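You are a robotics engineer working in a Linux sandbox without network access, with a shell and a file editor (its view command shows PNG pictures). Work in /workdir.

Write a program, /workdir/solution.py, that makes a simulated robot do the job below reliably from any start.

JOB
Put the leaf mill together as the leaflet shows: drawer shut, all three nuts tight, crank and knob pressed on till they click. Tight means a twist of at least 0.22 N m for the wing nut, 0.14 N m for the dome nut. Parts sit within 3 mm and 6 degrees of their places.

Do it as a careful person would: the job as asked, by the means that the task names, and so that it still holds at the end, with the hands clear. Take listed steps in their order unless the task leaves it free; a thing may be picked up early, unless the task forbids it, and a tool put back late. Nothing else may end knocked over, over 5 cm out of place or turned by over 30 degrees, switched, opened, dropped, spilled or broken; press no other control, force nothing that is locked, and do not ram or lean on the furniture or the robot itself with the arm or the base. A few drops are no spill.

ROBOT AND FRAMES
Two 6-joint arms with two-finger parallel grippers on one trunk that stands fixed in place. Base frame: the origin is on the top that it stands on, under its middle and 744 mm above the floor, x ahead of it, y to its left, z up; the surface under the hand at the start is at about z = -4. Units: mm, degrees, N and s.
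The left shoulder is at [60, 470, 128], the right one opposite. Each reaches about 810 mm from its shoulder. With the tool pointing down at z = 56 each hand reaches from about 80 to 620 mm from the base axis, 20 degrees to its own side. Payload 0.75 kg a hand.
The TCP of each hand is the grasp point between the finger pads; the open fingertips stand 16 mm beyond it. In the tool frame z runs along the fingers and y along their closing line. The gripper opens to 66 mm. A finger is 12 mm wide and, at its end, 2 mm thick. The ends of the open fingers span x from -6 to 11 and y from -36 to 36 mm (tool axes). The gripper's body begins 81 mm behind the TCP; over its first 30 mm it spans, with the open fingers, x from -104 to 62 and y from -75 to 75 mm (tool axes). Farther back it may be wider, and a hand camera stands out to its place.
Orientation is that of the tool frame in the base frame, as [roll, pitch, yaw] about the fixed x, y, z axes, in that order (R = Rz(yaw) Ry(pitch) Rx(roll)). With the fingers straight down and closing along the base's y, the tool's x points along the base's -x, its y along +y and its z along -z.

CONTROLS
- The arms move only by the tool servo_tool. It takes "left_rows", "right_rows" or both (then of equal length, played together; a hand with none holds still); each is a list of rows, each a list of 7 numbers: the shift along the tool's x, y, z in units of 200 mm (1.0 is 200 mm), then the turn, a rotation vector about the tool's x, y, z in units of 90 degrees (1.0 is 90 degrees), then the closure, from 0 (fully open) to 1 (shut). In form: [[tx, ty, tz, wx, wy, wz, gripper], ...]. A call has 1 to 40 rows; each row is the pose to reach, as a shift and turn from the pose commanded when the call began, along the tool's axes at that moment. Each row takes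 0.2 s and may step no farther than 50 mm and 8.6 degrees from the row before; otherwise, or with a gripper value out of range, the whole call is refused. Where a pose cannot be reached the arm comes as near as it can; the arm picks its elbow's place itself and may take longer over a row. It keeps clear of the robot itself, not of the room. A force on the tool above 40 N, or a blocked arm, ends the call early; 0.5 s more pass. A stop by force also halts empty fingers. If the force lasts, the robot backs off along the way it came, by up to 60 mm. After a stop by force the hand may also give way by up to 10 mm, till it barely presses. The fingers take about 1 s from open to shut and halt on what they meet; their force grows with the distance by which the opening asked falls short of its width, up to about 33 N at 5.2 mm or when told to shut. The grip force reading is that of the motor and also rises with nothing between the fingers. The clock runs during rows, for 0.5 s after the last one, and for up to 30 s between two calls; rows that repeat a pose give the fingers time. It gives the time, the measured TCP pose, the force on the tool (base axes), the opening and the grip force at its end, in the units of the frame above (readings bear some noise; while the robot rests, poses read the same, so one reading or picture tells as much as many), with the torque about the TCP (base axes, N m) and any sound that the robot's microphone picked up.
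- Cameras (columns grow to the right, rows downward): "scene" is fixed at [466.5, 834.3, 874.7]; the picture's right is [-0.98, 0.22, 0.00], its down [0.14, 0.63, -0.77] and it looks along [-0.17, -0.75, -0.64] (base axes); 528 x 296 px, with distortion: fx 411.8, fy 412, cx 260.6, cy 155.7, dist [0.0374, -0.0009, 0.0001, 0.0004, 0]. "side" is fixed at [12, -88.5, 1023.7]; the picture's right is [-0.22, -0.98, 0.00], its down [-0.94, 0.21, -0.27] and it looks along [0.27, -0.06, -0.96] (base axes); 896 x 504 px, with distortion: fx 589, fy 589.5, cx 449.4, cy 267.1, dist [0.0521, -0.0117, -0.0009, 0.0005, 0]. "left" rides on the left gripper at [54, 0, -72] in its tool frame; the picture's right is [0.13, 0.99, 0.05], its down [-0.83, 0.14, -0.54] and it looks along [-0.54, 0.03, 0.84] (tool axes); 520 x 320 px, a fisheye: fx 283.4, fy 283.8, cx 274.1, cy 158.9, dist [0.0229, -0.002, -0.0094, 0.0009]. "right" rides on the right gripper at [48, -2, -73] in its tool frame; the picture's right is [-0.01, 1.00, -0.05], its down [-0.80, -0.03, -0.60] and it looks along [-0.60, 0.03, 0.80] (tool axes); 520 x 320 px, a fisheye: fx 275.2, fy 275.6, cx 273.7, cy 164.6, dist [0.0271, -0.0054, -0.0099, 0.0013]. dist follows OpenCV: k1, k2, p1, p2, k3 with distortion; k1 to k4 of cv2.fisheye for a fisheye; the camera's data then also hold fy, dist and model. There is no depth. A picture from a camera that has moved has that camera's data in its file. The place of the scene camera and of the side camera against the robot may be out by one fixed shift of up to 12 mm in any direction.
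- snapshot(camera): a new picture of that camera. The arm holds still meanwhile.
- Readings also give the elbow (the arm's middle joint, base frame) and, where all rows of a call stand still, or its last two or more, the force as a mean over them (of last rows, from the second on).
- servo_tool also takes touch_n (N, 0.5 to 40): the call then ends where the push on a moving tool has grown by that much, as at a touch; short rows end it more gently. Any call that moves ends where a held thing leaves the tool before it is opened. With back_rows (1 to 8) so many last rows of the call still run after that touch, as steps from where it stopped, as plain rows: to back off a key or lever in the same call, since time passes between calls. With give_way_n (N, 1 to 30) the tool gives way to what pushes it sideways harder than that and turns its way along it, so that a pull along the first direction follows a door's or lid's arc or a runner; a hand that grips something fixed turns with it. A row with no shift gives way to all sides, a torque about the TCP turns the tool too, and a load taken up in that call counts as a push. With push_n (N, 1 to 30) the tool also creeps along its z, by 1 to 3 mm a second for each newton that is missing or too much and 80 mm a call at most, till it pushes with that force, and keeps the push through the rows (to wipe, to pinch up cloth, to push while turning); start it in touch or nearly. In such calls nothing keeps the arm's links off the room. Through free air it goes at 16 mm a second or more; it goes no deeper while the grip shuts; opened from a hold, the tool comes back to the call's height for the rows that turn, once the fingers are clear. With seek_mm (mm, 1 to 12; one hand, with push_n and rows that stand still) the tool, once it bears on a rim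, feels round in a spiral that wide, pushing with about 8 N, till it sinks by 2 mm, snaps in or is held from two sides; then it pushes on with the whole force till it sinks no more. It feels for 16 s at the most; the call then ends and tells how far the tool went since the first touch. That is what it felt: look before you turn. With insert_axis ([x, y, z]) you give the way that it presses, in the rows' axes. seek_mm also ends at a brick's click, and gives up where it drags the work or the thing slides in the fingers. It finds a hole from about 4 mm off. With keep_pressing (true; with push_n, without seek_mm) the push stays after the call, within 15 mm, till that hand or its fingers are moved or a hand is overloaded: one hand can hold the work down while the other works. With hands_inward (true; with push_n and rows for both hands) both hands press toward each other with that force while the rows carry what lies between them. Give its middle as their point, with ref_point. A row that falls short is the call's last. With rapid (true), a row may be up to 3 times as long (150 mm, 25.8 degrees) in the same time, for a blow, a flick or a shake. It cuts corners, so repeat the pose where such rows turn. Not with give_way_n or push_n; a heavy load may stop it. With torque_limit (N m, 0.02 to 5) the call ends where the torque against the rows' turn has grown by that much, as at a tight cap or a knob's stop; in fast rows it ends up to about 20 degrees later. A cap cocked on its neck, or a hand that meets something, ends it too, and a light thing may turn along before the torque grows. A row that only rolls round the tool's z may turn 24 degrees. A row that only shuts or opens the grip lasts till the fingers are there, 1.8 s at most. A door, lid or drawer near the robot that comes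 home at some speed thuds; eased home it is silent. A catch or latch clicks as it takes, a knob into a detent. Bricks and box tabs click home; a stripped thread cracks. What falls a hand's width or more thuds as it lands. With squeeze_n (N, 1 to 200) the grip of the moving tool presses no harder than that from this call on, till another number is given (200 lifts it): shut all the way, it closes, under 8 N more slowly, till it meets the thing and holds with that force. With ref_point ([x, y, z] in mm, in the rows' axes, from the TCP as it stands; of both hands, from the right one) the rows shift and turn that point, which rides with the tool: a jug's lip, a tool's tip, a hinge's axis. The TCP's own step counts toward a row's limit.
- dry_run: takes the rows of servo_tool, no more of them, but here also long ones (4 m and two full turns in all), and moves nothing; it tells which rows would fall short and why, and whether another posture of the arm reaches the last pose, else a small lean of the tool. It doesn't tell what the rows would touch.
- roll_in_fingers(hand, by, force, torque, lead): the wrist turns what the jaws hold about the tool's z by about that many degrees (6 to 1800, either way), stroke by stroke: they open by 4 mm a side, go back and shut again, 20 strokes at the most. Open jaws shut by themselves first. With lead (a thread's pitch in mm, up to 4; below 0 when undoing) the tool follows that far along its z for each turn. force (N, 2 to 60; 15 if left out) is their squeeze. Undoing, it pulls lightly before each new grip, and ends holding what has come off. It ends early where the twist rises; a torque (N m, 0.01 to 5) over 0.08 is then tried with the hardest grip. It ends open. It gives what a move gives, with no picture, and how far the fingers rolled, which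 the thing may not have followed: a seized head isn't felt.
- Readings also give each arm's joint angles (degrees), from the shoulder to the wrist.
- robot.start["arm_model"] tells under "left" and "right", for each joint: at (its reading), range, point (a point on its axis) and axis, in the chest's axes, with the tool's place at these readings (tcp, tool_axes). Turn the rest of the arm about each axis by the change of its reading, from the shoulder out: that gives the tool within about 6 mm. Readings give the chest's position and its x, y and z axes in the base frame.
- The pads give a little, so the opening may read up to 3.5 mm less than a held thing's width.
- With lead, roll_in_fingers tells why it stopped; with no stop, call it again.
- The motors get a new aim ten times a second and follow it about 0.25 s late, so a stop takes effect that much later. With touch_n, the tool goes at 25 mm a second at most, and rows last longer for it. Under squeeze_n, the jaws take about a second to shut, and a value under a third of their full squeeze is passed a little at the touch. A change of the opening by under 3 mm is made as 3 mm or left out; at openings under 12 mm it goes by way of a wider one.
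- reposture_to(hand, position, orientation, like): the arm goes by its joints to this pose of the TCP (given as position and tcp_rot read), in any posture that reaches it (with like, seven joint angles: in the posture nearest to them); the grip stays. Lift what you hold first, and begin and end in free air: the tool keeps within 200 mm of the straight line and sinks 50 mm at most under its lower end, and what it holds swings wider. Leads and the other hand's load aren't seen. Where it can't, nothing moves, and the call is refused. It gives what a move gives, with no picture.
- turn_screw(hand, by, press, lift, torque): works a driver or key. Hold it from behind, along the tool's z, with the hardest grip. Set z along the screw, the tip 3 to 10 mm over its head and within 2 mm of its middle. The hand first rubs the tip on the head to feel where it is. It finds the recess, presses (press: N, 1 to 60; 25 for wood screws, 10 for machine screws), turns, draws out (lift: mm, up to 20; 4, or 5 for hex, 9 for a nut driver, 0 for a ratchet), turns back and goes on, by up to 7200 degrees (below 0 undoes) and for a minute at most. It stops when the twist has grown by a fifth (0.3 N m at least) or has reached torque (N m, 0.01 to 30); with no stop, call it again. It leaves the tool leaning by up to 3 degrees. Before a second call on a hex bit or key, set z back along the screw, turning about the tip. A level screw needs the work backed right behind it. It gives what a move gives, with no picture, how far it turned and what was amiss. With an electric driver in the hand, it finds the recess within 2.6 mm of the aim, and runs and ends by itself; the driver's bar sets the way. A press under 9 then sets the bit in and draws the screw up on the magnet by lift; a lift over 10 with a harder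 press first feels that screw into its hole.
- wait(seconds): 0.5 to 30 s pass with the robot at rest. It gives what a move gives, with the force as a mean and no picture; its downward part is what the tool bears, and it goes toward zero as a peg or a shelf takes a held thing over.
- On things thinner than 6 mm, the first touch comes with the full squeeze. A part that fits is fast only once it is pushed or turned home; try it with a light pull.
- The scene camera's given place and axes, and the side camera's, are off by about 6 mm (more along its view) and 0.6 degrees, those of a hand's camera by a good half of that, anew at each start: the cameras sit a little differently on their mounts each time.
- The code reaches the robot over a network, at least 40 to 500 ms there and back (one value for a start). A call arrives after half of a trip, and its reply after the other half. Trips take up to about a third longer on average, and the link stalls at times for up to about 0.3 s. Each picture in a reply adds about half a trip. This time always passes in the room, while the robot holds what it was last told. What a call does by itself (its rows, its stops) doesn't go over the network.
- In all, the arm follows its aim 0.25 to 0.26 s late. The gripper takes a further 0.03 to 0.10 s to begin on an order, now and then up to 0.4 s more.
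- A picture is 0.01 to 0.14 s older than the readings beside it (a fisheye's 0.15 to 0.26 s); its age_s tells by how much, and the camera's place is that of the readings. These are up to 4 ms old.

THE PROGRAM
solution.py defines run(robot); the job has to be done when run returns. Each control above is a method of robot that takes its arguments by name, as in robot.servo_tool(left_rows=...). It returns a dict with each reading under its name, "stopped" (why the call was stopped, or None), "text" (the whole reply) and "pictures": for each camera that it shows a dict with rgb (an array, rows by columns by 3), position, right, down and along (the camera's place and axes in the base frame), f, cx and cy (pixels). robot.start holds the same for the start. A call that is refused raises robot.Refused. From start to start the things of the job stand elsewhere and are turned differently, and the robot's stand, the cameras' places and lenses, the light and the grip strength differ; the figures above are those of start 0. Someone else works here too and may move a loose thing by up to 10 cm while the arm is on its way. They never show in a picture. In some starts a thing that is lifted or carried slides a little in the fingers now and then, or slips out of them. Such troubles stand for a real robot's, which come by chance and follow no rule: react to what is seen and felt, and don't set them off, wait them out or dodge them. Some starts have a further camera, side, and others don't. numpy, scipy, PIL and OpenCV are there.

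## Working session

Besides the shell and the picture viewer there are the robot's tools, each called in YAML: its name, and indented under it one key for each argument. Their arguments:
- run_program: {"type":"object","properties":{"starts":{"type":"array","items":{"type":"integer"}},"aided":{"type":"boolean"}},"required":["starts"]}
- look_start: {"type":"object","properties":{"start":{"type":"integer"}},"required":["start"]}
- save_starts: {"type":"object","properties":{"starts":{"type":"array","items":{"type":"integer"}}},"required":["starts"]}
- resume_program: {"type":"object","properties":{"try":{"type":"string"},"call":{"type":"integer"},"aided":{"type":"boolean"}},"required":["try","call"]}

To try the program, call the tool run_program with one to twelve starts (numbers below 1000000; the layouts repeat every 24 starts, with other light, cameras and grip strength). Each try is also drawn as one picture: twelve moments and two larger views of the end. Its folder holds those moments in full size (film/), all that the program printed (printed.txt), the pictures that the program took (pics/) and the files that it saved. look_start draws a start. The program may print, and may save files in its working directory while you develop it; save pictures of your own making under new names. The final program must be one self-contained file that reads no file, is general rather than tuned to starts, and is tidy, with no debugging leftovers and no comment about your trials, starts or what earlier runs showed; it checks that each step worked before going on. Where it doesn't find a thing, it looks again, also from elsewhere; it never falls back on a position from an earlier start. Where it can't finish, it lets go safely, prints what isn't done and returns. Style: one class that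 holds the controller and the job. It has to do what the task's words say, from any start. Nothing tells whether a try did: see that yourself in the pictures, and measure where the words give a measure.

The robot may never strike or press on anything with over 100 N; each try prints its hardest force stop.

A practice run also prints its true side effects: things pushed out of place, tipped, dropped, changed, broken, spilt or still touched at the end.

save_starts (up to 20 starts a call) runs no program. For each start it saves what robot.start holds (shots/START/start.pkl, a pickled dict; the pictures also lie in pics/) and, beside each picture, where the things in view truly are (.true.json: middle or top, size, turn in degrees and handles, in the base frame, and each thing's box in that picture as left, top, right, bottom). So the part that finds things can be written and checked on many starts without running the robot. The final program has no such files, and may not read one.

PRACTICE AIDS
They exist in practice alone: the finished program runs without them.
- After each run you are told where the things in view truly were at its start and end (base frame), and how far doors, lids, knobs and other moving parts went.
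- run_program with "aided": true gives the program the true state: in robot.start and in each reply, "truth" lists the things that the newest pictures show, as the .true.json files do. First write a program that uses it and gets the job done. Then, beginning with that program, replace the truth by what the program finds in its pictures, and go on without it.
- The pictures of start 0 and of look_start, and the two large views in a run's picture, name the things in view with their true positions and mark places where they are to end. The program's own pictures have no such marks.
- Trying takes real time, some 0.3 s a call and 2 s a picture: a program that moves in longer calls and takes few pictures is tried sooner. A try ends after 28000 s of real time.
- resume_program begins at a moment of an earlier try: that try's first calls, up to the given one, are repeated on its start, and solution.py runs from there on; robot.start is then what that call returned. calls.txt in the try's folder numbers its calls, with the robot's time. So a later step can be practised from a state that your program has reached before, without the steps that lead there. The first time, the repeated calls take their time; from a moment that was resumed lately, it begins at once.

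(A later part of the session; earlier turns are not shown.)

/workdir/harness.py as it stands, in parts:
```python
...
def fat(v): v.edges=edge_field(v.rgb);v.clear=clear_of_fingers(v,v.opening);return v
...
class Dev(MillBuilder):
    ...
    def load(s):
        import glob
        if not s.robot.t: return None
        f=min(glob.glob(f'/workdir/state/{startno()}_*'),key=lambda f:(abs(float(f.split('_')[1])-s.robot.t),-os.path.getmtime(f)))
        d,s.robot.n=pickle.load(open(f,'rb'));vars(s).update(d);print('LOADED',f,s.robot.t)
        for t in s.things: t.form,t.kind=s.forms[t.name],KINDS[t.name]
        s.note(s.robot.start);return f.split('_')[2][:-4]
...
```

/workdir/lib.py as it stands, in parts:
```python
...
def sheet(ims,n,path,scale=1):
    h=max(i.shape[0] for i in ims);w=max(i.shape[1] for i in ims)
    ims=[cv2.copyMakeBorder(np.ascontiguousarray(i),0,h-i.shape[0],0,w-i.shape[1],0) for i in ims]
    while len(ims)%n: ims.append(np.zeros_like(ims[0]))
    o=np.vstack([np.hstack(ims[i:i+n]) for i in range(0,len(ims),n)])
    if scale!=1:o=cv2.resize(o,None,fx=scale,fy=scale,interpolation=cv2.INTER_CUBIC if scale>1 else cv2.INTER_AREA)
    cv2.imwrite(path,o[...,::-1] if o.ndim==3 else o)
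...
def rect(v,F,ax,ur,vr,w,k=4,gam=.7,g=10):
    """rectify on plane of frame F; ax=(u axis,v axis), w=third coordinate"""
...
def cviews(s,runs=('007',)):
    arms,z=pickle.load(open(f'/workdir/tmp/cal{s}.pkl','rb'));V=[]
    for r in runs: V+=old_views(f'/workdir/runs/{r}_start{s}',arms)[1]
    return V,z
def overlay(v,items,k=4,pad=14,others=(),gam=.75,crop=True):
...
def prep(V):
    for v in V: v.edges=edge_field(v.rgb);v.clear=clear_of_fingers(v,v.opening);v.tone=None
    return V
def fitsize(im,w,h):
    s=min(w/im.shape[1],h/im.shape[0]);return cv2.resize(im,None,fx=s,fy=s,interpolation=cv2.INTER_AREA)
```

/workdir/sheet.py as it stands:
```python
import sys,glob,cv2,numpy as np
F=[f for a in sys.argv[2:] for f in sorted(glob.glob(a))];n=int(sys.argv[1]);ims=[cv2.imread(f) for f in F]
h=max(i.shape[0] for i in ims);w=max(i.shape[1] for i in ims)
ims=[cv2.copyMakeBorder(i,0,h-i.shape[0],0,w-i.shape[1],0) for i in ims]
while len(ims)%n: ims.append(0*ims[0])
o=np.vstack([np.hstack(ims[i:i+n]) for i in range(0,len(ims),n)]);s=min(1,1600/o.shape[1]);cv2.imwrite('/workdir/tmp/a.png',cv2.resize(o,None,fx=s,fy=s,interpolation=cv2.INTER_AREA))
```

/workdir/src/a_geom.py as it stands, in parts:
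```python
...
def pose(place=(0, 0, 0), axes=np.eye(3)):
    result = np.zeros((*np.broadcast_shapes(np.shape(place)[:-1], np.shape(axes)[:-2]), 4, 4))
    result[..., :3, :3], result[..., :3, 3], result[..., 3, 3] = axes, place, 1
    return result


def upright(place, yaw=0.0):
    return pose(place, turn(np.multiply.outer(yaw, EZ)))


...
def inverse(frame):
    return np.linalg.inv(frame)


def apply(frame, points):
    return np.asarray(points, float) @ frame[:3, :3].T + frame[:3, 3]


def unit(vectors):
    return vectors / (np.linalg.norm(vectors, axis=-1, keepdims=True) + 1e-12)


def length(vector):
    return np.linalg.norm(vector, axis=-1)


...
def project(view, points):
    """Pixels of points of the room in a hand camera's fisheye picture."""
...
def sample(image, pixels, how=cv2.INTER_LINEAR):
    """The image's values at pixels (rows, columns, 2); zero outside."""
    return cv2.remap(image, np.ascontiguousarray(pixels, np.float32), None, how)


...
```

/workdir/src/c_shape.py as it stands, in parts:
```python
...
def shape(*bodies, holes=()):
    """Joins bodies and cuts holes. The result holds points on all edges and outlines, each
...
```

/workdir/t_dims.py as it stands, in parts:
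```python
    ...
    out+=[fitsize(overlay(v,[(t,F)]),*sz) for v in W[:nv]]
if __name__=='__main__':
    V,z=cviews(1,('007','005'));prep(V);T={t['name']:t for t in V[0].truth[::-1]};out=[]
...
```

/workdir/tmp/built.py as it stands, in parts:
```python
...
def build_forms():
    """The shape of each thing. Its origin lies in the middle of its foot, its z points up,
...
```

run_program:
  starts: [0,2,4]
  aided: true

```text
start 0: the program ran to its end; ended at 376 s after 183 calls; force stops 2, the hardest at 44 N; side effects: none; picture: runs/011_start0/film.png
truly, at the start (base frame, mm): powder drawer middle [238.0, 19.0, 18.0], turned -107.0 degrees; foot bearing middle [217.0, -342.0, 8.0], turned -85.0 degrees; spindle middle [562.0, -411.0, 71.0], turned -37.0 degrees; cone burr middle [330.0, -315.0, 9.0], turned -87.0 degrees; ring burr middle [299.0, -501.0, 10.0], turned -97.0 degrees; spacer middle [309.0, 192.0, 10.0], turned -84.0 degrees; spacer middle [304.0, 134.0, 10.0], turned -126.0 degrees; clamp plate middle [472.0, -94.0, 12.0], turned 67.0 degrees; copper hopper middle [429.0, 93.0, 24.0], turned -77.0 degrees; bearing bar middle [383.0, -300.0, 4.0], turned -106.0 degrees; flanged bush middle [188.0, -257.0, 3.0], turned -118.0 degrees; nylon collar middle [197.0, -169.0, 2.0], turned -99.0 degrees; wing nut middle [349.0, 131.0, 6.0], turned -80.0 degrees; wing nut middle [399.0, 193.0, 6.0], turned -73.0 degrees; crank middle [453.0, -365.0, 12.0], turned -118.0 degrees; dome nut middle [281.0, -381.0, 6.0], turned -93.0 degrees
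truly, at the end (base frame, mm): powder drawer middle [245.0, -112.0, 23.0], turned -90.0 degrees; foot bearing middle [349.0, -130.0, 66.0], turned -90.0 degrees; spindle middle [348.0, -130.0, 143.0], turned 42.0 degrees; cone burr middle [330.0, -315.0, 9.0], turned -87.0 degrees; ring burr middle [299.0, -501.0, 10.0], turned -97.0 degrees; spacer middle [309.0, 192.0, 10.0], turned -84.0 degrees; spacer middle [304.0, 134.0, 10.0], turned -126.0 degrees; clamp plate middle [472.0, -94.0, 12.0], turned 67.0 degrees; copper hopper middle [429.0, 93.0, 24.0], turned -77.0 degrees; bearing bar middle [383.0, -300.0, 4.0], turned -106.0 degrees; flanged bush middle [188.0, -257.0, 3.0], turned -118.0 degrees; nylon collar middle [154.0, -114.0, 2.0], turned -91.0 degrees; wing nut middle [349.0, 131.0, 6.0], turned -80.0 degrees; wing nut middle [399.0, 193.0, 6.0], turned -73.0 degrees; crank middle [453.0, -365.0, 12.0], turned -118.0 degrees; dome nut middle [281.0, -381.0, 6.0], turned -93.0 degrees

start 2: the program ran to its end; ended at 434 s after 206 calls; force stops 0; side effects: none; picture: runs/011_start2/film.png
truly, at the start (base frame, mm): powder drawer middle [393.0, 71.0, 13.0], turned 99.0 degrees; foot bearing middle [126.0, -193.0, 2.0], turned -74.0 degrees; spindle middle [494.0, -383.0, 66.0], turned 95.0 degrees; cone burr middle [221.0, -213.0, 3.0], turned -117.0 degrees; ring burr middle [215.0, -473.0, 4.0], turned -78.0 degrees; spacer middle [332.0, 249.0, 4.0], turned -129.0 degrees; spacer middle [297.0, 210.0, 4.0], turned -69.0 degrees; clamp plate middle [436.0, -87.0, 5.0], turned 75.0 degrees; copper hopper middle [203.0, 70.0, 18.0], turned -80.0 degrees; bearing bar middle [378.0, -280.0, -2.0], turned -85.0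 degrees; flanged bush middle [210.0, -345.0, -3.0], turned -81.0 degrees; nylon collar middle [281.0, 147.0, -4.0], turned -55.0 degrees; wing nut middle [316.0, -245.0, 0.0], turned -112.0 degrees; wing nut middle [374.0, 181.0, 0.0], turned -44.0 degrees; crank middle [448.0, -257.0, 6.0], turned -67.0 degrees; dome nut middle [265.0, -422.0, 0.0], turned -78.0 degrees
truly, at the end (base frame, mm): powder drawer middle [213.0, -94.0, 17.0], turned -95.0 degrees; foot bearing middle [324.0, -111.0, 61.0], turned -100.0 degrees; spindle middle [324.0, -111.0, 125.0], turned 139.0 degrees; cone burr middle [221.0, -213.0, 3.0], turned -117.0 degrees; ring burr middle [215.0, -473.0, 4.0], turned -78.0 degrees; spacer middle [332.0, 249.0, 4.0], turned -129.0 degrees; spacer middle [297.0, 210.0, 4.0], turned -69.0 degrees; clamp plate middle [436.0, -87.0, 5.0], turned 75.0 degrees; copper hopper middle [203.0, 70.0, 18.0], turned -80.0 degrees; bearing bar middle [378.0, -280.0, -2.0], turned -85.0 degrees; flanged bush middle [210.0, -345.0, -3.0], turned -81.0 degrees; nylon collar middle [281.0, 147.0, -4.0], turned -55.0 degrees; wing nut middle [316.0, -245.0, 0.0], turned -112.0 degrees; wing nut middle [374.0, 181.0, 0.0], turned -44.0 degrees; crank middle [448.0, -257.0, 6.0], turned -67.0 degrees; dome nut middle [265.0, -422.0, 0.0], turned -78.0 degrees

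start 4: the program ran to its end; ended at 385 s after 181 calls; force stops 0; side effects: the hand isn't clear of mill shaft; picture: runs/011_start4/film.png
truly, at the start (base frame, mm): powder drawer middle [259.0, 21.0, 19.0], turned -95.0 degrees; foot bearing middle [240.0, -254.0, 8.0], turned -118.0 degrees; spindle middle [505.0, -469.0, 75.0], turned 105.0 degrees; cone burr middle [145.0, -230.0, 9.0], turned -41.0 degrees; ring burr middle [212.0, -445.0, 10.0], turned -101.0 degrees; spacer middle [160.0, 55.0, 10.0], turned -90.0 degrees; spacer middle [122.0, 176.0, 10.0], turned -108.0 degrees; clamp plate middle [454.0, -141.0, 11.0], turned 74.0 degrees; copper hopper middle [398.0, 52.0, 25.0], turned -101.0 degrees; bearing bar middle [358.0, -316.0, 4.0], turned -79.0 degrees; flanged bush middle [294.0, 178.0, 4.0], turned -91.0 degrees; nylon collar middle [237.0, -191.0, 2.0], turned -81.0 degrees; wing nut middle [239.0, -324.0, 7.0], turned -157.0 degrees; wing nut middle [330.0, 165.0, 7.0], turned -72.0 degrees; crank middle [469.0, -335.0, 12.0], turned -86.0 degrees; dome nut middle [310.0, -394.0, 6.0], turned -106.0 degrees
truly, at the end (base frame, mm): powder drawer middle [217.0, -133.0, 24.0], turned -92.0 degrees; foot bearing middle [327.0, -144.0, 70.0], turned 121.0 degrees; spindle middle [331.0, -142.0, 136.0], turned 164.0 degrees; cone burr middle [145.0, -230.0, 9.0], turned -41.0 degrees; ring burr middle [212.0, -445.0, 10.0], turned -101.0 degrees; spacer middle [160.0, 55.0, 10.0], turned -90.0 degrees; spacer middle [122.0, 176.0, 10.0], turned -108.0 degrees; clamp plate middle [454.0, -141.0, 11.0], turned 74.0 degrees; copper hopper middle [398.0, 52.0, 25.0], turned -101.0 degrees; bearing bar middle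 [358.0, -316.0, 4.0], turned -79.0 degrees; flanged bush middle [294.0, 178.0, 4.0], turned -91.0 degrees; nylon collar middle [237.0, -190.0, 2.0], turned -82.0 degrees; wing nut middle [239.0, -324.0, 7.0], turned -157.0 degrees; wing nut middle [330.0, 165.0, 7.0], turned -72.0 degrees; crank middle [469.0, -335.0, 12.0], turned -86.0 degrees; dome nut middle [310.0, -394.0, 6.0], turned -106.0 degrees
```

```bash
cd /workdir && for s in 0 2 4; do echo == $s; head -2 runs/011_start$s/log.txt; grep -v '^  #' runs/011_start$s/log.txt | cut -c1-150 | tail -75; done
```

```text
== 0
  #1 2s r 1 {'touch_n': 0.5} [411.2, -426.3, 263.0] [-179.7, -0.6, 180.0] F [0.8, 1.3, 1.6] Tz 0.02 o 66.0 0.0 stopped in row 1 (right hand): the force on the tool changed by as much as was asked; the commanded pose now lies on the row's line, as far along as the tool got ["stopped in row 1 (right hand): the force on the tool changed by as much as was asked; the commanded pose now lies on the row's line, as far along as the tool got"]
  #2 3s l 1 {'touch_n': 0.5} [287.1, 31.0, 250.5] [178.6, -0.8, 179.7] F [3.5, -5.1, 3.4] Tz 0.01 o 66.0 0.0 stopped in row 1 (left hand): the force on the tool changed by as much as was asked; the commanded pose now lies on the row's line, as far along as the tool got ["stopped in row 1 (left hand): the force on the tool changed by as much as was asked; the commanded pose now lies on the row's line, as far along as the tool got"]
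cal 0.2938362616276344 -4.369396725238414
found drawer 0.53 [205.14  27.37  -4.37] -16.0
found clamp plate 0.86 [466.02 -90.71   7.92] 158.0
found hopper 0.84 [421.53  96.28  -4.37] 0.0
found peg block 0.66 [ 560.02 -407.05   -4.37] 71.0
found bearing bar 0.76 [ 380.03 -297.32   -4.37] 164.0
found crank 0.67 [ 468.54 -328.77   -4.37] -28.0
found ring burr 0.74 [ 297.64 -499.8    -4.37] 0.0
found cone burr 0.88 [ 326.62 -313.82   -4.37] 0.0
found foot bearing 0.79 [ 214.11 -340.99   -4.37] 0.0
found spacer 0.99 [300.22 193.28  -4.37] -0.0
found spacer 0.95 [296.45 135.33  -4.37] -0.0
found wing nut 0.44 [341.62 133.06  -4.37] 11.0
found wing nut -0.14 [464.48 -16.49  -4.37] 157.0
found flanged bush 0.85 [ 183.84 -256.48   -4.37] -0.0
found nylon collar 0.94 [ 192.83 -168.64   -4.37] 0.0
found dome nut 0.93 [ 278.21 -380.61   -4.37] -0.0
found knob 0.87 [ 496.53 -439.82   -4.37] -0.0
base 0.32809878564434997 [ 344.75 -128.06   -4.38] 1.1151792471668054 0.9850376096086505 0.9829157001410569
SAVED found call 83 197.7
grasp drawer right 23.678849845665066
refit drawer 0.65 [-1.09  0.26  0.  ]
width drawer 11.6 11.130924988577751
grip drawer 0.48 [ 0.94 -1.06 -0.48] [1.91 1.32 0.06]
grip drawer 0.51 [ 0.08 -0.22 -0.07] [0.28 0.1  0.07]
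   off [1.2  0.58 0.87] [ 0.19 -0.2  -0.1 ]
   off [-4.95  1.64  0.59] [-0.12  0.3   0.62]
   off [-10.04   2.76   0.2 ] [-0.23  0.61  1.43]
   off [-25.6    2.66  -1.8 ] [-1.18  1.67  1.76]
   off [-53.11   4.81  -4.53] [-2.28  3.72  2.39]
TRUE powder drawer [248.0, -126.0, 23.0] -85.0 9 [-7.0, 54.0]
  tip [-151.22   22.55   26.45]
  tip [-152.53   27.52   27.24]
  tip [-152.65   29.26   26.55]
  tip [-152.74   30.48   27.05]
TRUE powder drawer [245.0, -112.0, 23.0] -90.0 8 [-7.0, 53.0]
SAVED drawer call 132 291.0
grasp foot bearing right 23.89999099590618
refit foot bearing 0.75 [-0.17  0.42  0.  ]
width foot bearing 16.0 16.54863184142533
grip foot bearing 0.5 [-0.27 -0.22  0.01] [ 0.14  0.33 -0.  ]
grip foot bearing 0.51 [0.42 0.02 0.01] [ 0.14 -0.69 -0.  ]
   off [-0.49 -0.27  2.22] [0.04 0.27 0.11]
   off [0.69 0.71 0.37] [-0.05 -0.23 -0.29]
   off [ 1.03  0.85 -0.97] [-0.03 -0.63 -0.09]
TRUE foot bearing [347.0, -131.0, 68.0] -89.0 18 [53.0, 83.0]
SAVED foot bearing call 154 327.6
grasp spindle right 23.551810973282677
refit spindle 0.18 [-0.06  0.63 -0.  ]
width spindle 6.4 6.895263267260553
grip spindle 0.5 [-1.51  0.19  0.02] [-0.06 -0.09 -0.  ]
grip spindle 0.35 [-1.23 -1.31  0.01] [0.4  0.23 0.  ]
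   off [ 0.78 -1.07  3.46] [-0.15 -0.01  0.07]
   off [2.35 0.08 0.15] [-0.14 -0.31 -0.13]
   off [ 2.82  1.12 -0.45] [-0.13 -0.61  0.07]
TRUE spindle [348.0, -130.0, 143.0] 42.0 1 [72.0, 214.0]
SAVED spindle call 183 375.8
== 2
  #1 2s r 1 {'touch_n': 0.5} [403.5, -436.5, 258.0] [-179.7, -0.5, -179.9] F [1.7, 0.2, 1.2] Tz 0.01 o 65.9 0.0 stopped in row 1 (right hand): the force on the tool changed by as much as was asked; the commanded pose now lies on the row's line, as far along as the tool got ["stopped in row 1 (right hand): the force on the tool changed by as much as was asked; the commanded pose now lies on the row's line, as far along as the tool got"]
  #2 3s l 1 {'touch_n': 0.5} [395.6, 468.8, 252.0] [-179.9, -1.0, -180.0] F [0.1, 0.1, 0.8] Tz -0.02 o 65.9 0.0 stopped in row 1 (left hand): the force on the tool changed by as much as was asked; the commanded pose now lies on the row's line, as far along as the tool got ["stopped in row 1 (left hand): the force on the tool changed by as much as was asked; the commanded pose now lies on the row's line, as far along as the tool got"]
cal 0.27382632964578746 -9.415726436569546
found drawer 0.54 [416.23  75.41  -9.42] -171.0
found clamp plate 0.82 [433.16 -86.61   3.11] 165.0
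found hopper 0.86 [200.66  71.    -9.42] -0.0
found peg block 0.69 [ 490.31 -383.13   -9.42] 4.0
found bearing bar 0.75 [ 374.97 -279.35   -9.42] 5.0
found crank 0.76 [ 429.25 -221.48   -9.42] 23.0
found ring burr 0.84 [ 210.71 -472.06   -9.42] -0.0
found cone burr 0.88 [ 217.8  -211.75   -9.42] 0.0
found foot bearing 0.88 [ 122.85 -191.43   -9.42] -0.0
found spacer 1.01 [330.52 249.3   -9.42] 0.0
found spacer 0.97 [295.55 210.72  -9.42] -0.0
found wing nut 0.43 [371.83 180.9   -9.42] 46.0
found wing nut -0.07 [423.84 -14.91  -9.42] 171.0
found flanged bush 0.92 [ 207.01 -344.09   -9.42] -0.0
found nylon collar 0.96 [278.83 147.24  -9.42] -0.0
found dome nut 0.89 [ 261.3  -420.47   -9.42] -0.0
found knob 1.0 [ 243.08 -292.94   -9.42] -0.0
base 0.3694083975358616 [ 321.1  -110.56   -9.34] 2.3398488007837397 1.0064247427230146 1.001990830261085
SAVED found call 83 198.9
grasp drawer right -inf
grasp drawer left 22.2955204149873
grasp drawer right 23.580437688474042
refit drawer 0.66 [ 0.71 -0.38  0.  ]
width drawer 11.9 11.372599592770067
grip drawer 0.54 [ 0.96 -0.48 -0.16] [-0.89  1.13  0.28]
grasp drawer right 23.581601956660695
refit drawer 0.68 [-1.11 -0.54 -0.  ]
width drawer 11.9 11.372599592770067
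grip drawer 0.46 [-0.71 -0.82 -0.51] [ 1.32 -1.61 -0.45]
grip drawer 0.52 [1.07 0.43 0.08] [0.5  1.99 0.95]
   off [0.89 0.35 0.02] [ 0.2  -0.01  0.1 ]
   off [-4.58  0.84  0.34] [-0.06 -0.12  0.92]
   off [-9.1   1.62  1.  ] [-0.03  0.3   1.24]
   off [-23.64   1.29   0.49] [-0.63  1.28  1.78]
   off [-51.49   3.38  -0.78] [-2.    3.23  2.35]
TRUE powder drawer [220.0, -113.0, 18.0] -85.0 8 [-13.0, 48.0]
  tip [-154.92   19.86   30.69]
  tip [-155.38   26.69   32.9 ]
  tip [-155.28   29.13   33.77]
  tip [-156.41   32.4    34.43]
TRUE powder drawer [213.0, -94.0, 17.0] -95.0 8 [-13.0, 48.0]
SAVED drawer call 156 348.5
grasp foot bearing right 23.936983198288488
refit foot bearing 0.78 [-0.93 -0.2   0.  ]
width foot bearing 15.8 16.907935677746647
grip foot bearing 0.48 [-0.15  0.06  0.  ] [ 0.28 -0.05  0.  ]
grip foot bearing 0.48 [ 0.13 -0.02 -0.01] [ 0.23 -0.83  0.  ]
   off [-0.15 -0.28  2.07] [0.06 0.12 0.08]
   off [ 0.63 -0.5  -0.85] [-0.04  0.02 -0.04]
   off [-0.57  0.86 -3.27] [-0.15 -0.07 -0.16]
   off [-0.04  0.83 -4.74] [ 0.15 -0.16 -0.38]
TRUE foot bearing [324.0, -111.0, 65.0] -100.0 2 [53.0, 77.0]
SAVED foot bearing call 181 389.1
grasp spindle right 23.873943327735553
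refit spindle 0.01 [-1.3   0.57 -0.  ]
width spindle 6.5 7.044973199061102
grip spindle 0.39 [ 1.07 -0.22  0.01] [-0.03  0.44  0.  ]
grip spindle 0.53 [-1.58 -0.3  -0.  ] [ 0.18 -0.11 -0.  ]
   off [ 0.98 -0.47  3.18] [-0.29 -0.12 -0.04]
   off [ 0.45 -0.82 -2.4 ] [-0.3   0.08  0.02]
   off [-0.16  0.07 -6.17] [ 0.01 -0.01 -0.11]
   off [ 0.24  0.07 -9.57] [ 0.01 -0.02 -0.14]
   off [ -0.02  -0.19 -14.15] [0.02 0.07 0.13]
   off [  0.56   0.45 -16.08] [ 0.02 -0.23  0.1 ]
   off [  1.8    1.58 -17.32] [ 0.04 -0.63  0.17]
   off [  2.4    2.35 -20.54] [-0.06 -0.82  0.03]
TRUE spindle [324.0, -111.0, 125.0] 139.0 0 [53.0, 197.0]
SAVED spindle call 206 433.8
== 4
  #1 2s r 1 {'touch_n': 0.5} [267.4, -387.1, 289.1] [-179.7, -0.5, 180.0] F [0.3, -0.2, 1.6] Tz 0.01 o 65.9 0.0 stopped in row 1 (right hand): the force on the tool changed by as much as was asked; the commanded pose now lies on the row's line, as far along as the tool got ["stopped in row 1 (right hand): the force on the tool changed by as much as was asked; the commanded pose now lies on the row's line, as far along as the tool got"]
  #2 3s l 1 {'touch_n': 0.5} [396.9, 469.4, 281.6] [179.9, -0.7, 179.8] F [2.0, -0.3, 1.8] Tz 0.01 o 65.9 0.1 stopped in row 1 (left hand): the force on the tool changed by as much as was asked; the commanded pose now lies on the row's line, as far along as the tool got ["stopped in row 1 (left hand): the force on the tool changed by as much as was asked; the commanded pose now lies on the row's line, as far along as the tool got"]
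cal 0.2944438933237658 -2.546943624298336
found drawer 0.62 [233.16  23.62  -2.55] -5.0
found clamp plate 0.83 [ 452.86 -142.44   10.47] 163.0
found hopper 0.79 [399.74  50.22  -2.55] -0.0
found peg block 0.79 [ 502.23 -471.39   -2.55] 14.0
found bearing bar 0.8 [ 356.54 -316.83   -2.55] 10.0
found crank 0.82 [ 464.6  -296.53   -2.55] 4.0
found ring burr 0.87 [ 209.74 -444.46   -2.55] -0.0
found cone burr 0.86 [ 144.34 -229.62   -2.55] -0.0
found foot bearing 0.81 [ 238.96 -254.14   -2.55] 0.0
found spacer 0.99 [161.6   55.52  -2.55] 0.0
found spacer 0.97 [124.21 176.4   -2.55] 0.0
found wing nut 0.47 [ 237.52 -323.73   -2.55] 113.0
found wing nut 0.11 [443.48 312.2   -2.55] 86.0
found flanged bush 0.85 [296.55 177.58  -2.55] -0.0
found nylon collar 0.94 [ 235.99 -190.72   -2.55] -0.0
found dome nut 1.07 [ 307.02 -394.16   -2.55] 0.0
found knob 0.99 [ 349.88 -427.69   -2.55] -0.0
base 0.37154182822891707 [ 326.95 -145.37   -2.49] -1.7280250555824073 1.0438644972456927 1.0412179583940144
SAVED found call 83 201.2
grasp drawer right 23.712955491088508
refit drawer 0.69 [-2.14  0.53 -0.  ]
width drawer 12.6 11.79566881887633
grip drawer 0.55 [-0.67 -1.39 -0.68] [2.47 0.73 0.03]
grip drawer 0.58 [-0.19  0.08 -0.14] [ 0.2  -0.14  0.24]
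   off [-0.54  0.97  0.38] [ 0.12 -0.09  0.14]
   off [-6.04  1.41  0.6 ] [0.27 0.21 0.65]
   off [-8.3   0.99  0.76] [-0.05  0.63  1.19]
   off [-23.05   1.76   0.43] [-0.69  1.56  1.54]
   off [-50.88   4.54  -2.5 ] [-1.6   3.59  2.4 ]
TRUE powder drawer [220.0, -139.0, 30.0] -89.0 4 [1.0, 58.0]
  tip [-156.4    14.47   29.51]
  tip [-158.19   18.25   30.09]
  tip [-158.82   20.46   30.66]
  tip [-159.11   21.69   30.49]
TRUE powder drawer [217.0, -133.0, 24.0] -92.0 8 [-7.0, 56.0]
SAVED drawer call 126 287.9
grasp foot bearing right 22.55151916364056
refit foot bearing 0.78 [ 0.34 -0.71  0.  ]
width foot bearing 16.9 17.53692355372764
grip foot bearing 0.51 [-0.03 -0.45  0.  ] [-0.19 -0.28  0.  ]
grip foot bearing 0.46 [0.13 0.13 0.  ] [-0.01 -0.66  0.  ]
   off [ 0.49 -0.37  2.19] [-0.05  0.1  -0.2 ]
   off [ 0.14  0.43 -0.11] [ 0.13 -0.22 -0.13]
   off [-0.54 -0.06 -2.52] [ 0.03 -0.11 -0.04]
   off [-0.52  0.46 -4.34] [ 0.01 -0.41 -0.07]
TRUE foot bearing [327.0, -144.0, 74.0] 121.0 1 [61.0, 86.0]
SAVED foot bearing call 153 335.7
grasp spindle right 23.905908366577457
refit spindle -0.07 [ 6.13  0.79 -0.  ]
width spindle 6.8 7.307051480719849
grip spindle 0.48 [ 5.44 -0.22  0.  ] [-0.18  0.52  0.  ]
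grip spindle 0.56 [ 3.58 -0.76 -0.06] [0.47 0.47 0.  ]
   off [-0.58 -0.31  2.77] [ 0.03  0.1  -0.05]
   off [ 0.34  0.46 -1.97] [-0.07 -0.02  0.4 ]
   off [ 0.72  0.98 -4.48] [-0.07 -0.1   0.08]
   off [ 1.37  1.31 -9.01] [-0.08 -0.21  0.14]
   off [  0.64   1.09 -15.1 ] [ 0.03 -0.22  0.09]
   off [  0.88   1.6  -16.71] [ 0.02 -0.32  0.07]
   off [  1.74   2.27 -17.01] [-0.1  -0.71  0.04]
   off [  3.15   4.3  -20.78] [-0.12 -1.21 -0.01]
TRUE spindle [331.0, -142.0, 136.0] 164.0 4 [61.0, 212.0]
SAVED spindle call 181 385.3
```

```bash
cd /workdir && python3 sheet.py 5 'runs/011_start4/v*.png'; grep -A14 'grip drawer 0.58' runs/011_start4/log.txt | cut -c1-130;  grep -A16 'grip foot bearing 0.46' runs/011_start4/log.txt | cut -c1-130; grep -h -o "\['.*" runs/011*/log.txt | sed 's/[0-9.]\+/N/g' | sort | uniq -c | sort -rn | head
```

```text
grip drawer 0.58 [-0.19  0.08 -0.14] [ 0.2  -0.14  0.24]
  #101 232s r 5  [184.5, -134.7, 52.6] [-179.5, 1.6, -92.3] F [-0.8, 0.3, 4.1] Tz -0.07 o 12.2 30.4  
  #102 233s r 2  [184.1, -134.5, 51.6] [-179.6, 1.4, -92.2] F [-1.2, -3.4, 3.6] Tz 0.01 o 12.2 29.9  
  #103 235s r 2  [183.9, -134.2, 51.4] [-179.6, 1.4, -92.3] F [-0.2, -3.5, 4.7] Tz -0.04 o 12.2 30.1  
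  #104 236s r 2  [183.7, -133.8, 51.0] [-179.6, 1.3, -92.3] F [0.1, -1.3, 3.7] Tz -0.03 o 12.6 30.6  
  #105 237s r 2  [183.0, -133.6, 51.2] [-179.7, 1.4, -92.3] F [1.7, 0.4, 3.3] Tz -0.04 o 12.6 29.9  
  #106 238s r 2  [181.3, -132.7, 51.1] [-179.8, 1.4, -91.9] F [0.9, -1.5, 2.9] Tz 0.0 o 12.6 30.1  
  #107 239s r 2  [181.2, -132.7, 51.1] [-179.8, 1.4, -91.9] F [2.4, 0.8, 2.8] Tz 0.0 o 12.6 30.0  
   off [-0.54  0.97  0.38] [ 0.12 -0.09  0.14]
  #108 241s r 6  [183.9, -132.7, 51.3] [179.9, 1.5, -91.4] F [-2.8, -1.8, 4.4] Tz -0.01 o 12.6 29.9  
   off [-6.04  1.41  0.6 ] [0.27 0.21 0.65]
  #109 243s r 7  [190.0, -133.2, 51.4] [179.5, 1.1, -90.9] F [-6.2, -4.5, 4.9] Tz 0.02 o 12.6 30.4  
   off [-8.3   0.99  0.76] [-0.05  0.63  1.19]
  #110 246s r 9  [190.0, -132.5, 50.9] [178.6, 0.4, -90.6] F [-13.2, -9.3, 8.9] Tz -0.16 o 12.6 29.9  
   off [-23.05   1.76   0.43] [-0.69  1.56  1.54]
grip foot bearing 0.46 [0.13 0.13 0.  ] [-0.01 -0.66  0.  ]
  #140 317s r 4  [329.6, -137.0, 100.1] [-177.2, -0.5, -122.7] F [1.2, 0.4, 0.2] Tz -0.02 o 16.9 29.7  
  #141 318s r 2  [329.9, -138.4, 100.4] [-177.2, -0.7, -122.6] F [-1.6, -0.9, -0.2] Tz -0.02 o 16.9 29.5  
  #142 319s r 2  [330.2, -137.6, 100.0] [-177.2, -0.7, -122.6] F [-2.6, -2.2, -1.2] Tz 0.0 o 16.9 29.6  
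  #143 320s r 2  [331.5, -137.5, 100.1] [-177.2, -0.4, -122.5] F [-0.2, 1.0, -1.0] Tz 0.01 o 16.9 29.7  
  #144 322s r 2  [331.0, -137.3, 99.4] [-177.3, -0.5, -122.6] F [1.2, 0.6, -0.4] Tz -0.01 o 16.9 30.4  
  #145 323s r 2  [331.2, -138.1, 99.6] [-177.2, -0.6, -122.5] F [1.5, 1.9, -0.7] Tz 0.02 o 16.9 30.2  
  #146 324s r 2  [331.3, -138.1, 99.6] [-177.2, -0.6, -122.8] F [1.0, 1.4, -1.3] Tz 0.03 o 16.9 30.1  
   off [ 0.49 -0.37  2.19] [-0.05  0.1  -0.2 ]
  #147 326s r 6  [330.9, -137.5, 97.3] [-177.4, -0.3, -122.7] F [0.0, 0.1, 1.4] Tz 0.0 o 16.9 30.3  
   off [ 0.14  0.43 -0.11] [ 0.13 -0.22 -0.13]
  #148 328s r 6  [330.2, -137.9, 94.9] [-177.3, -0.4, -122.6] F [-1.4, -0.9, 6.4] Tz -0.02 o 16.9 30.5  
   off [-0.54 -0.06 -2.52] [ 0.03 -0.11 -0.04]
  #149 330s r 7  [330.1, -137.5, 93.1] [-177.3, -0.1, -122.6] F [-1.4, -0.2, 9.6] Tz -0.02 o 16.9 30.5  
   off [-0.52  0.46 -4.34] [ 0.01 -0.41 -0.07]
  #150 332s r 2  [330.1, -138.1, 87.7] [-177.4, -0.7, -122.6] F [0.0, 1.0, 0.8] Tz 0.01 o 25.9 0.1  
  #151 334s r 9  [329.2, -138.6, 126.3] [-177.3, -0.8, -122.7] F [0.0, 0.0, -2.2] Tz 0.01 o 25.9 0.0  
     10 ['stopped in row N (right hand): the arm was blocked (hand on something outside); the commanded pose is now the measured one']
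      2 ['stopped in row N (right hand): the force on the tool passed its limit at N N (the readings are from after the stop); the commanded pose is now the measured one']
```

View /workdir/tmp/a.png

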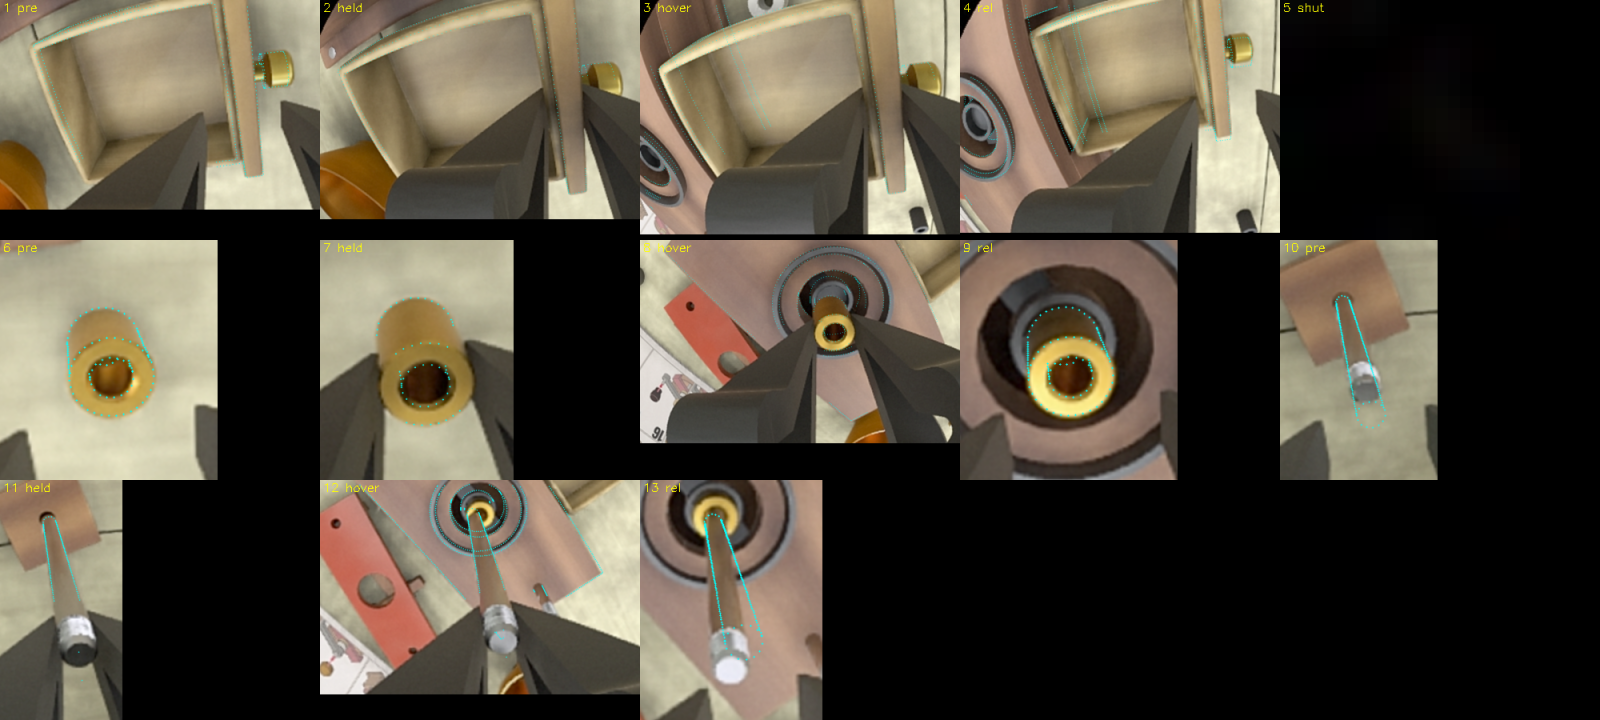

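```bash
cd /workdir && cat > /tmp/t7.py <<'E'
import sys;sys.path.insert(0,'/workdir')
from harness import *
FORMS=build_forms()
V,z=cviews(1,('007','005'));prep(V);F=upright([293.6,-74.8,z],.8);out=[]
c=apply(F,[-48,0,30])
W=[v for v in V if sample(v.clear,project(v,c[None,None]))[0,0]];W.sort(key=lambda v:-(c-v.pose[:3,3])[0]/length(c-v.pose[:3,3])**2)
for v in W[:4]: out.append(rect(v,F,(1,2),(-60,60),(-5,80),-47.3,k=6));print(apply(inverse(F),v.pose[:3,3]))
for f in('003_hover','004_rel'):
    v,T,tr=pickle.load(open(f'runs/011_start4/v{f}.pkl','rb'));fat(v)
    out.append(fitsize(overlay(v,[(SimpleNamespace(form=FORMS[n],scale=s),p) for n,p,s in T[:1]],k=3,crop=False),720,510));print([t for t in tr if 'drawer' in t['name']])
sheet(out,2,'tmp/a.png')
E
python3 /tmp/t7.py
```

```text
[-175.12   20.76  128.2 ]
[-104.16  -20.05  160.51]
[-126.16  -47.74  202.27]
[-129.75 -119.33  172.14]
[{'name': 'powder drawer', 'centre': [217.0, -145.0, 51.0], 'size': [94.0, 117.0, 47.0], 'yaw': -92.0, 'tilt': 1, 'foot_top_z': [27.0, 76.0]}]
[{'name': 'powder drawer', 'centre': [220.0, -139.0, 30.0], 'size': [94.0, 117.0, 47.0], 'yaw': -89.0, 'tilt': 4, 'foot_top_z': [1.0, 58.0]}]
```

View /workdir/tmp/a.png

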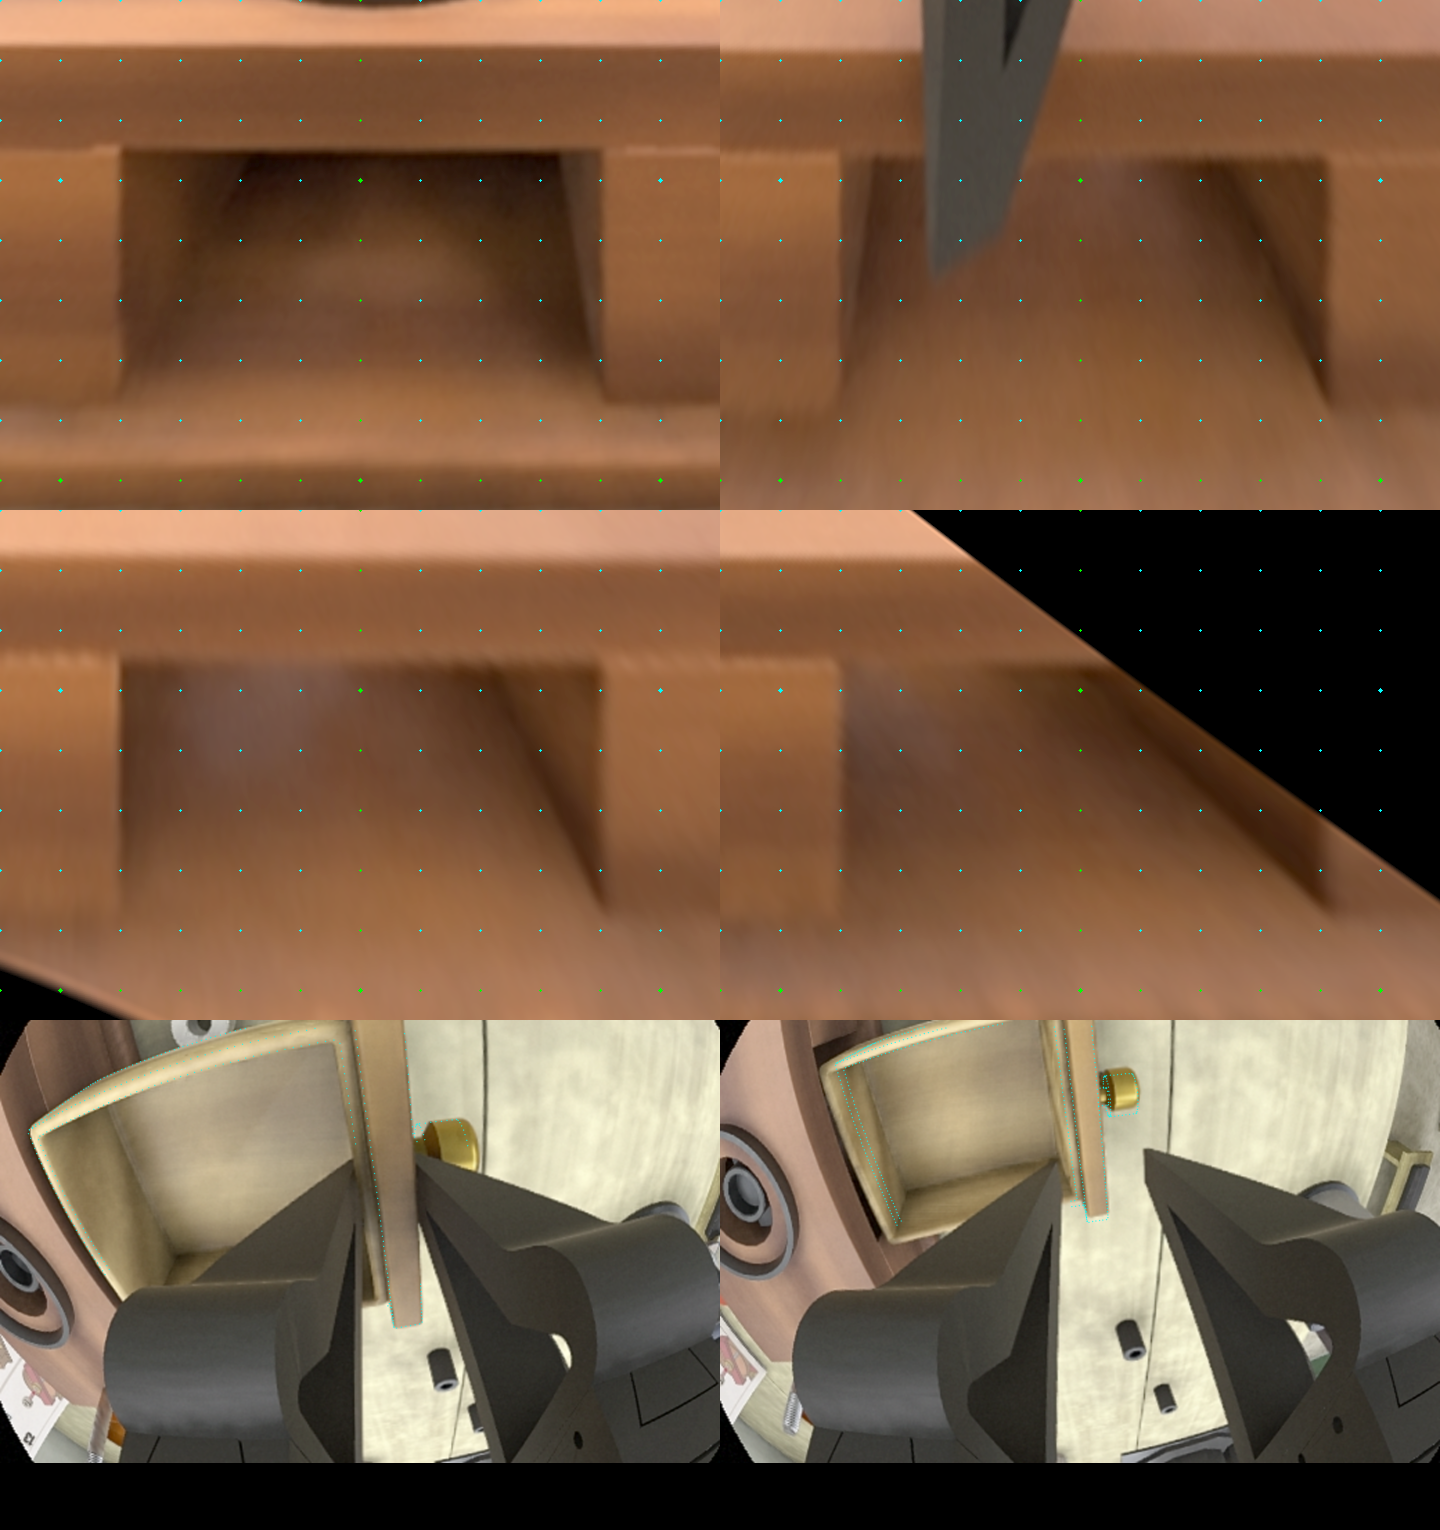

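```bash
cd /workdir && cat > vote.py <<'E'
from harness import *
def vote(V,F,curve,ra,za,st=.25,S=1):
    R,Z=np.meshgrid(np.arange(*ra,st),np.arange(za[1],za[0],-st));tot=np.zeros(R.size);cnt=np.zeros(R.size)+3
    for v in V:
        for base,out,tan in curve:
            P=apply(F,(base+R.reshape(-1,1)*out+Z.reshape(-1,1)*EZ)*S);u=project(v,P);a=unit(project(v,P+F[:3,:3]@tan*.1)-u);n=a[:,::-1]*[1,-1]
            ok=sample(v.clear,u.reshape(*R.shape,2),cv2.INTER_NEAREST).ravel();f=sample(v.edges,u.reshape(*R.shape,2)).reshape(-1,3)
            ac=f[:,0]*(n[:,0]**2-n[:,1]**2)+2*f[:,1]*n[:,0]*n[:,1];tot+=ok*np.maximum(ac,0)**.35;cnt+=ok
    A=(tot/cnt).reshape(R.shape);mx=cv2.dilate(A,np.ones((9,7)));pk=np.argwhere((A==mx)&(A>.55*A.max()))
    print([(float(R[i,j]),float(Z[i,j]),round(float(A[i,j]/A.max()),2)) for i,j in pk if 0<i<len(A)-1 and 0<j<A.shape[1]-1])
    im=cv2.applyColorMap(cv2.resize((255*A/A.max()).astype(np.uint8),None,fx=8*st,fy=8*st),cv2.COLORMAP_TURBO)[...,::-1].copy()
    for r in range(-200,200,10):
        for z in range(0,250,10): cv2.circle(im,(int((r-ra[0])*8),int((za[1]-z)*8)),1,(255,255,255),-1)
    cv2.putText(im,f'{ra} {za}',(2,12),0,.4,(255,255,255));return im
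def circ(x=0,y=0,n=16): return [(np.array([x,y,0]),np.array([np.cos(a),np.sin(a),0]),np.array([-np.sin(a),np.cos(a),0])) for a in np.arange(n)*2*np.pi/n]
if __name__=='__main__':
    V,z=cviews(1,('007','005'));prep(V);F=upright([293.6,-74.8,z],.8);c=apply(F,[0,0,60])
    V=[v for v in V if length(v.pose[:3,3]-c)<300 and sample(v.clear,project(v,c[None,None]))[0,0]];print(len(V))
    out=[vote(V,F,circ(),(5,40),(50,85)),vote(V,F,[(EY*y,-EX,EY) for y in range(-80,81,20)],(40,65),(-5,85)),vote(V,F,[(EY*y,EX,EY) for y in range(-80,81,20)],(40,65),(-5,85)),
    vote(V,F,[(EX*x,-EY,EX) for x in range(-40,41,20)],(85,115),(-5,85)),vote(V,F,[(EX*x,EY,EX) for x in range(-40,41,20)],(85,115),(-5,85)),vote(V,F,circ(0,73.4,8)+circ(0,-73.4,8),(0,10),(95,130))]
    sheet(out,6,'tmp/a.png')
E
python3 vote.py
```

```text
27
[(30.75, 75.5, 0.69), (32.25, 72.5, 0.62), (19.25, 72.0, 0.92), (28.75, 71.5, 0.7), (12.25, 66.25, 1.0)]
[(47.5, 72.25, 1.0), (55.75, 3.0, 0.71)]
[(49.25, 72.25, 1.0), (59.25, 61.25, 0.65)]
[(92.75, 71.75, 1.0)]
[(93.25, 71.75, 1.0)]
[(3.0, 123.75, 1.0), (3.75, 105.5, 0.69)]
```

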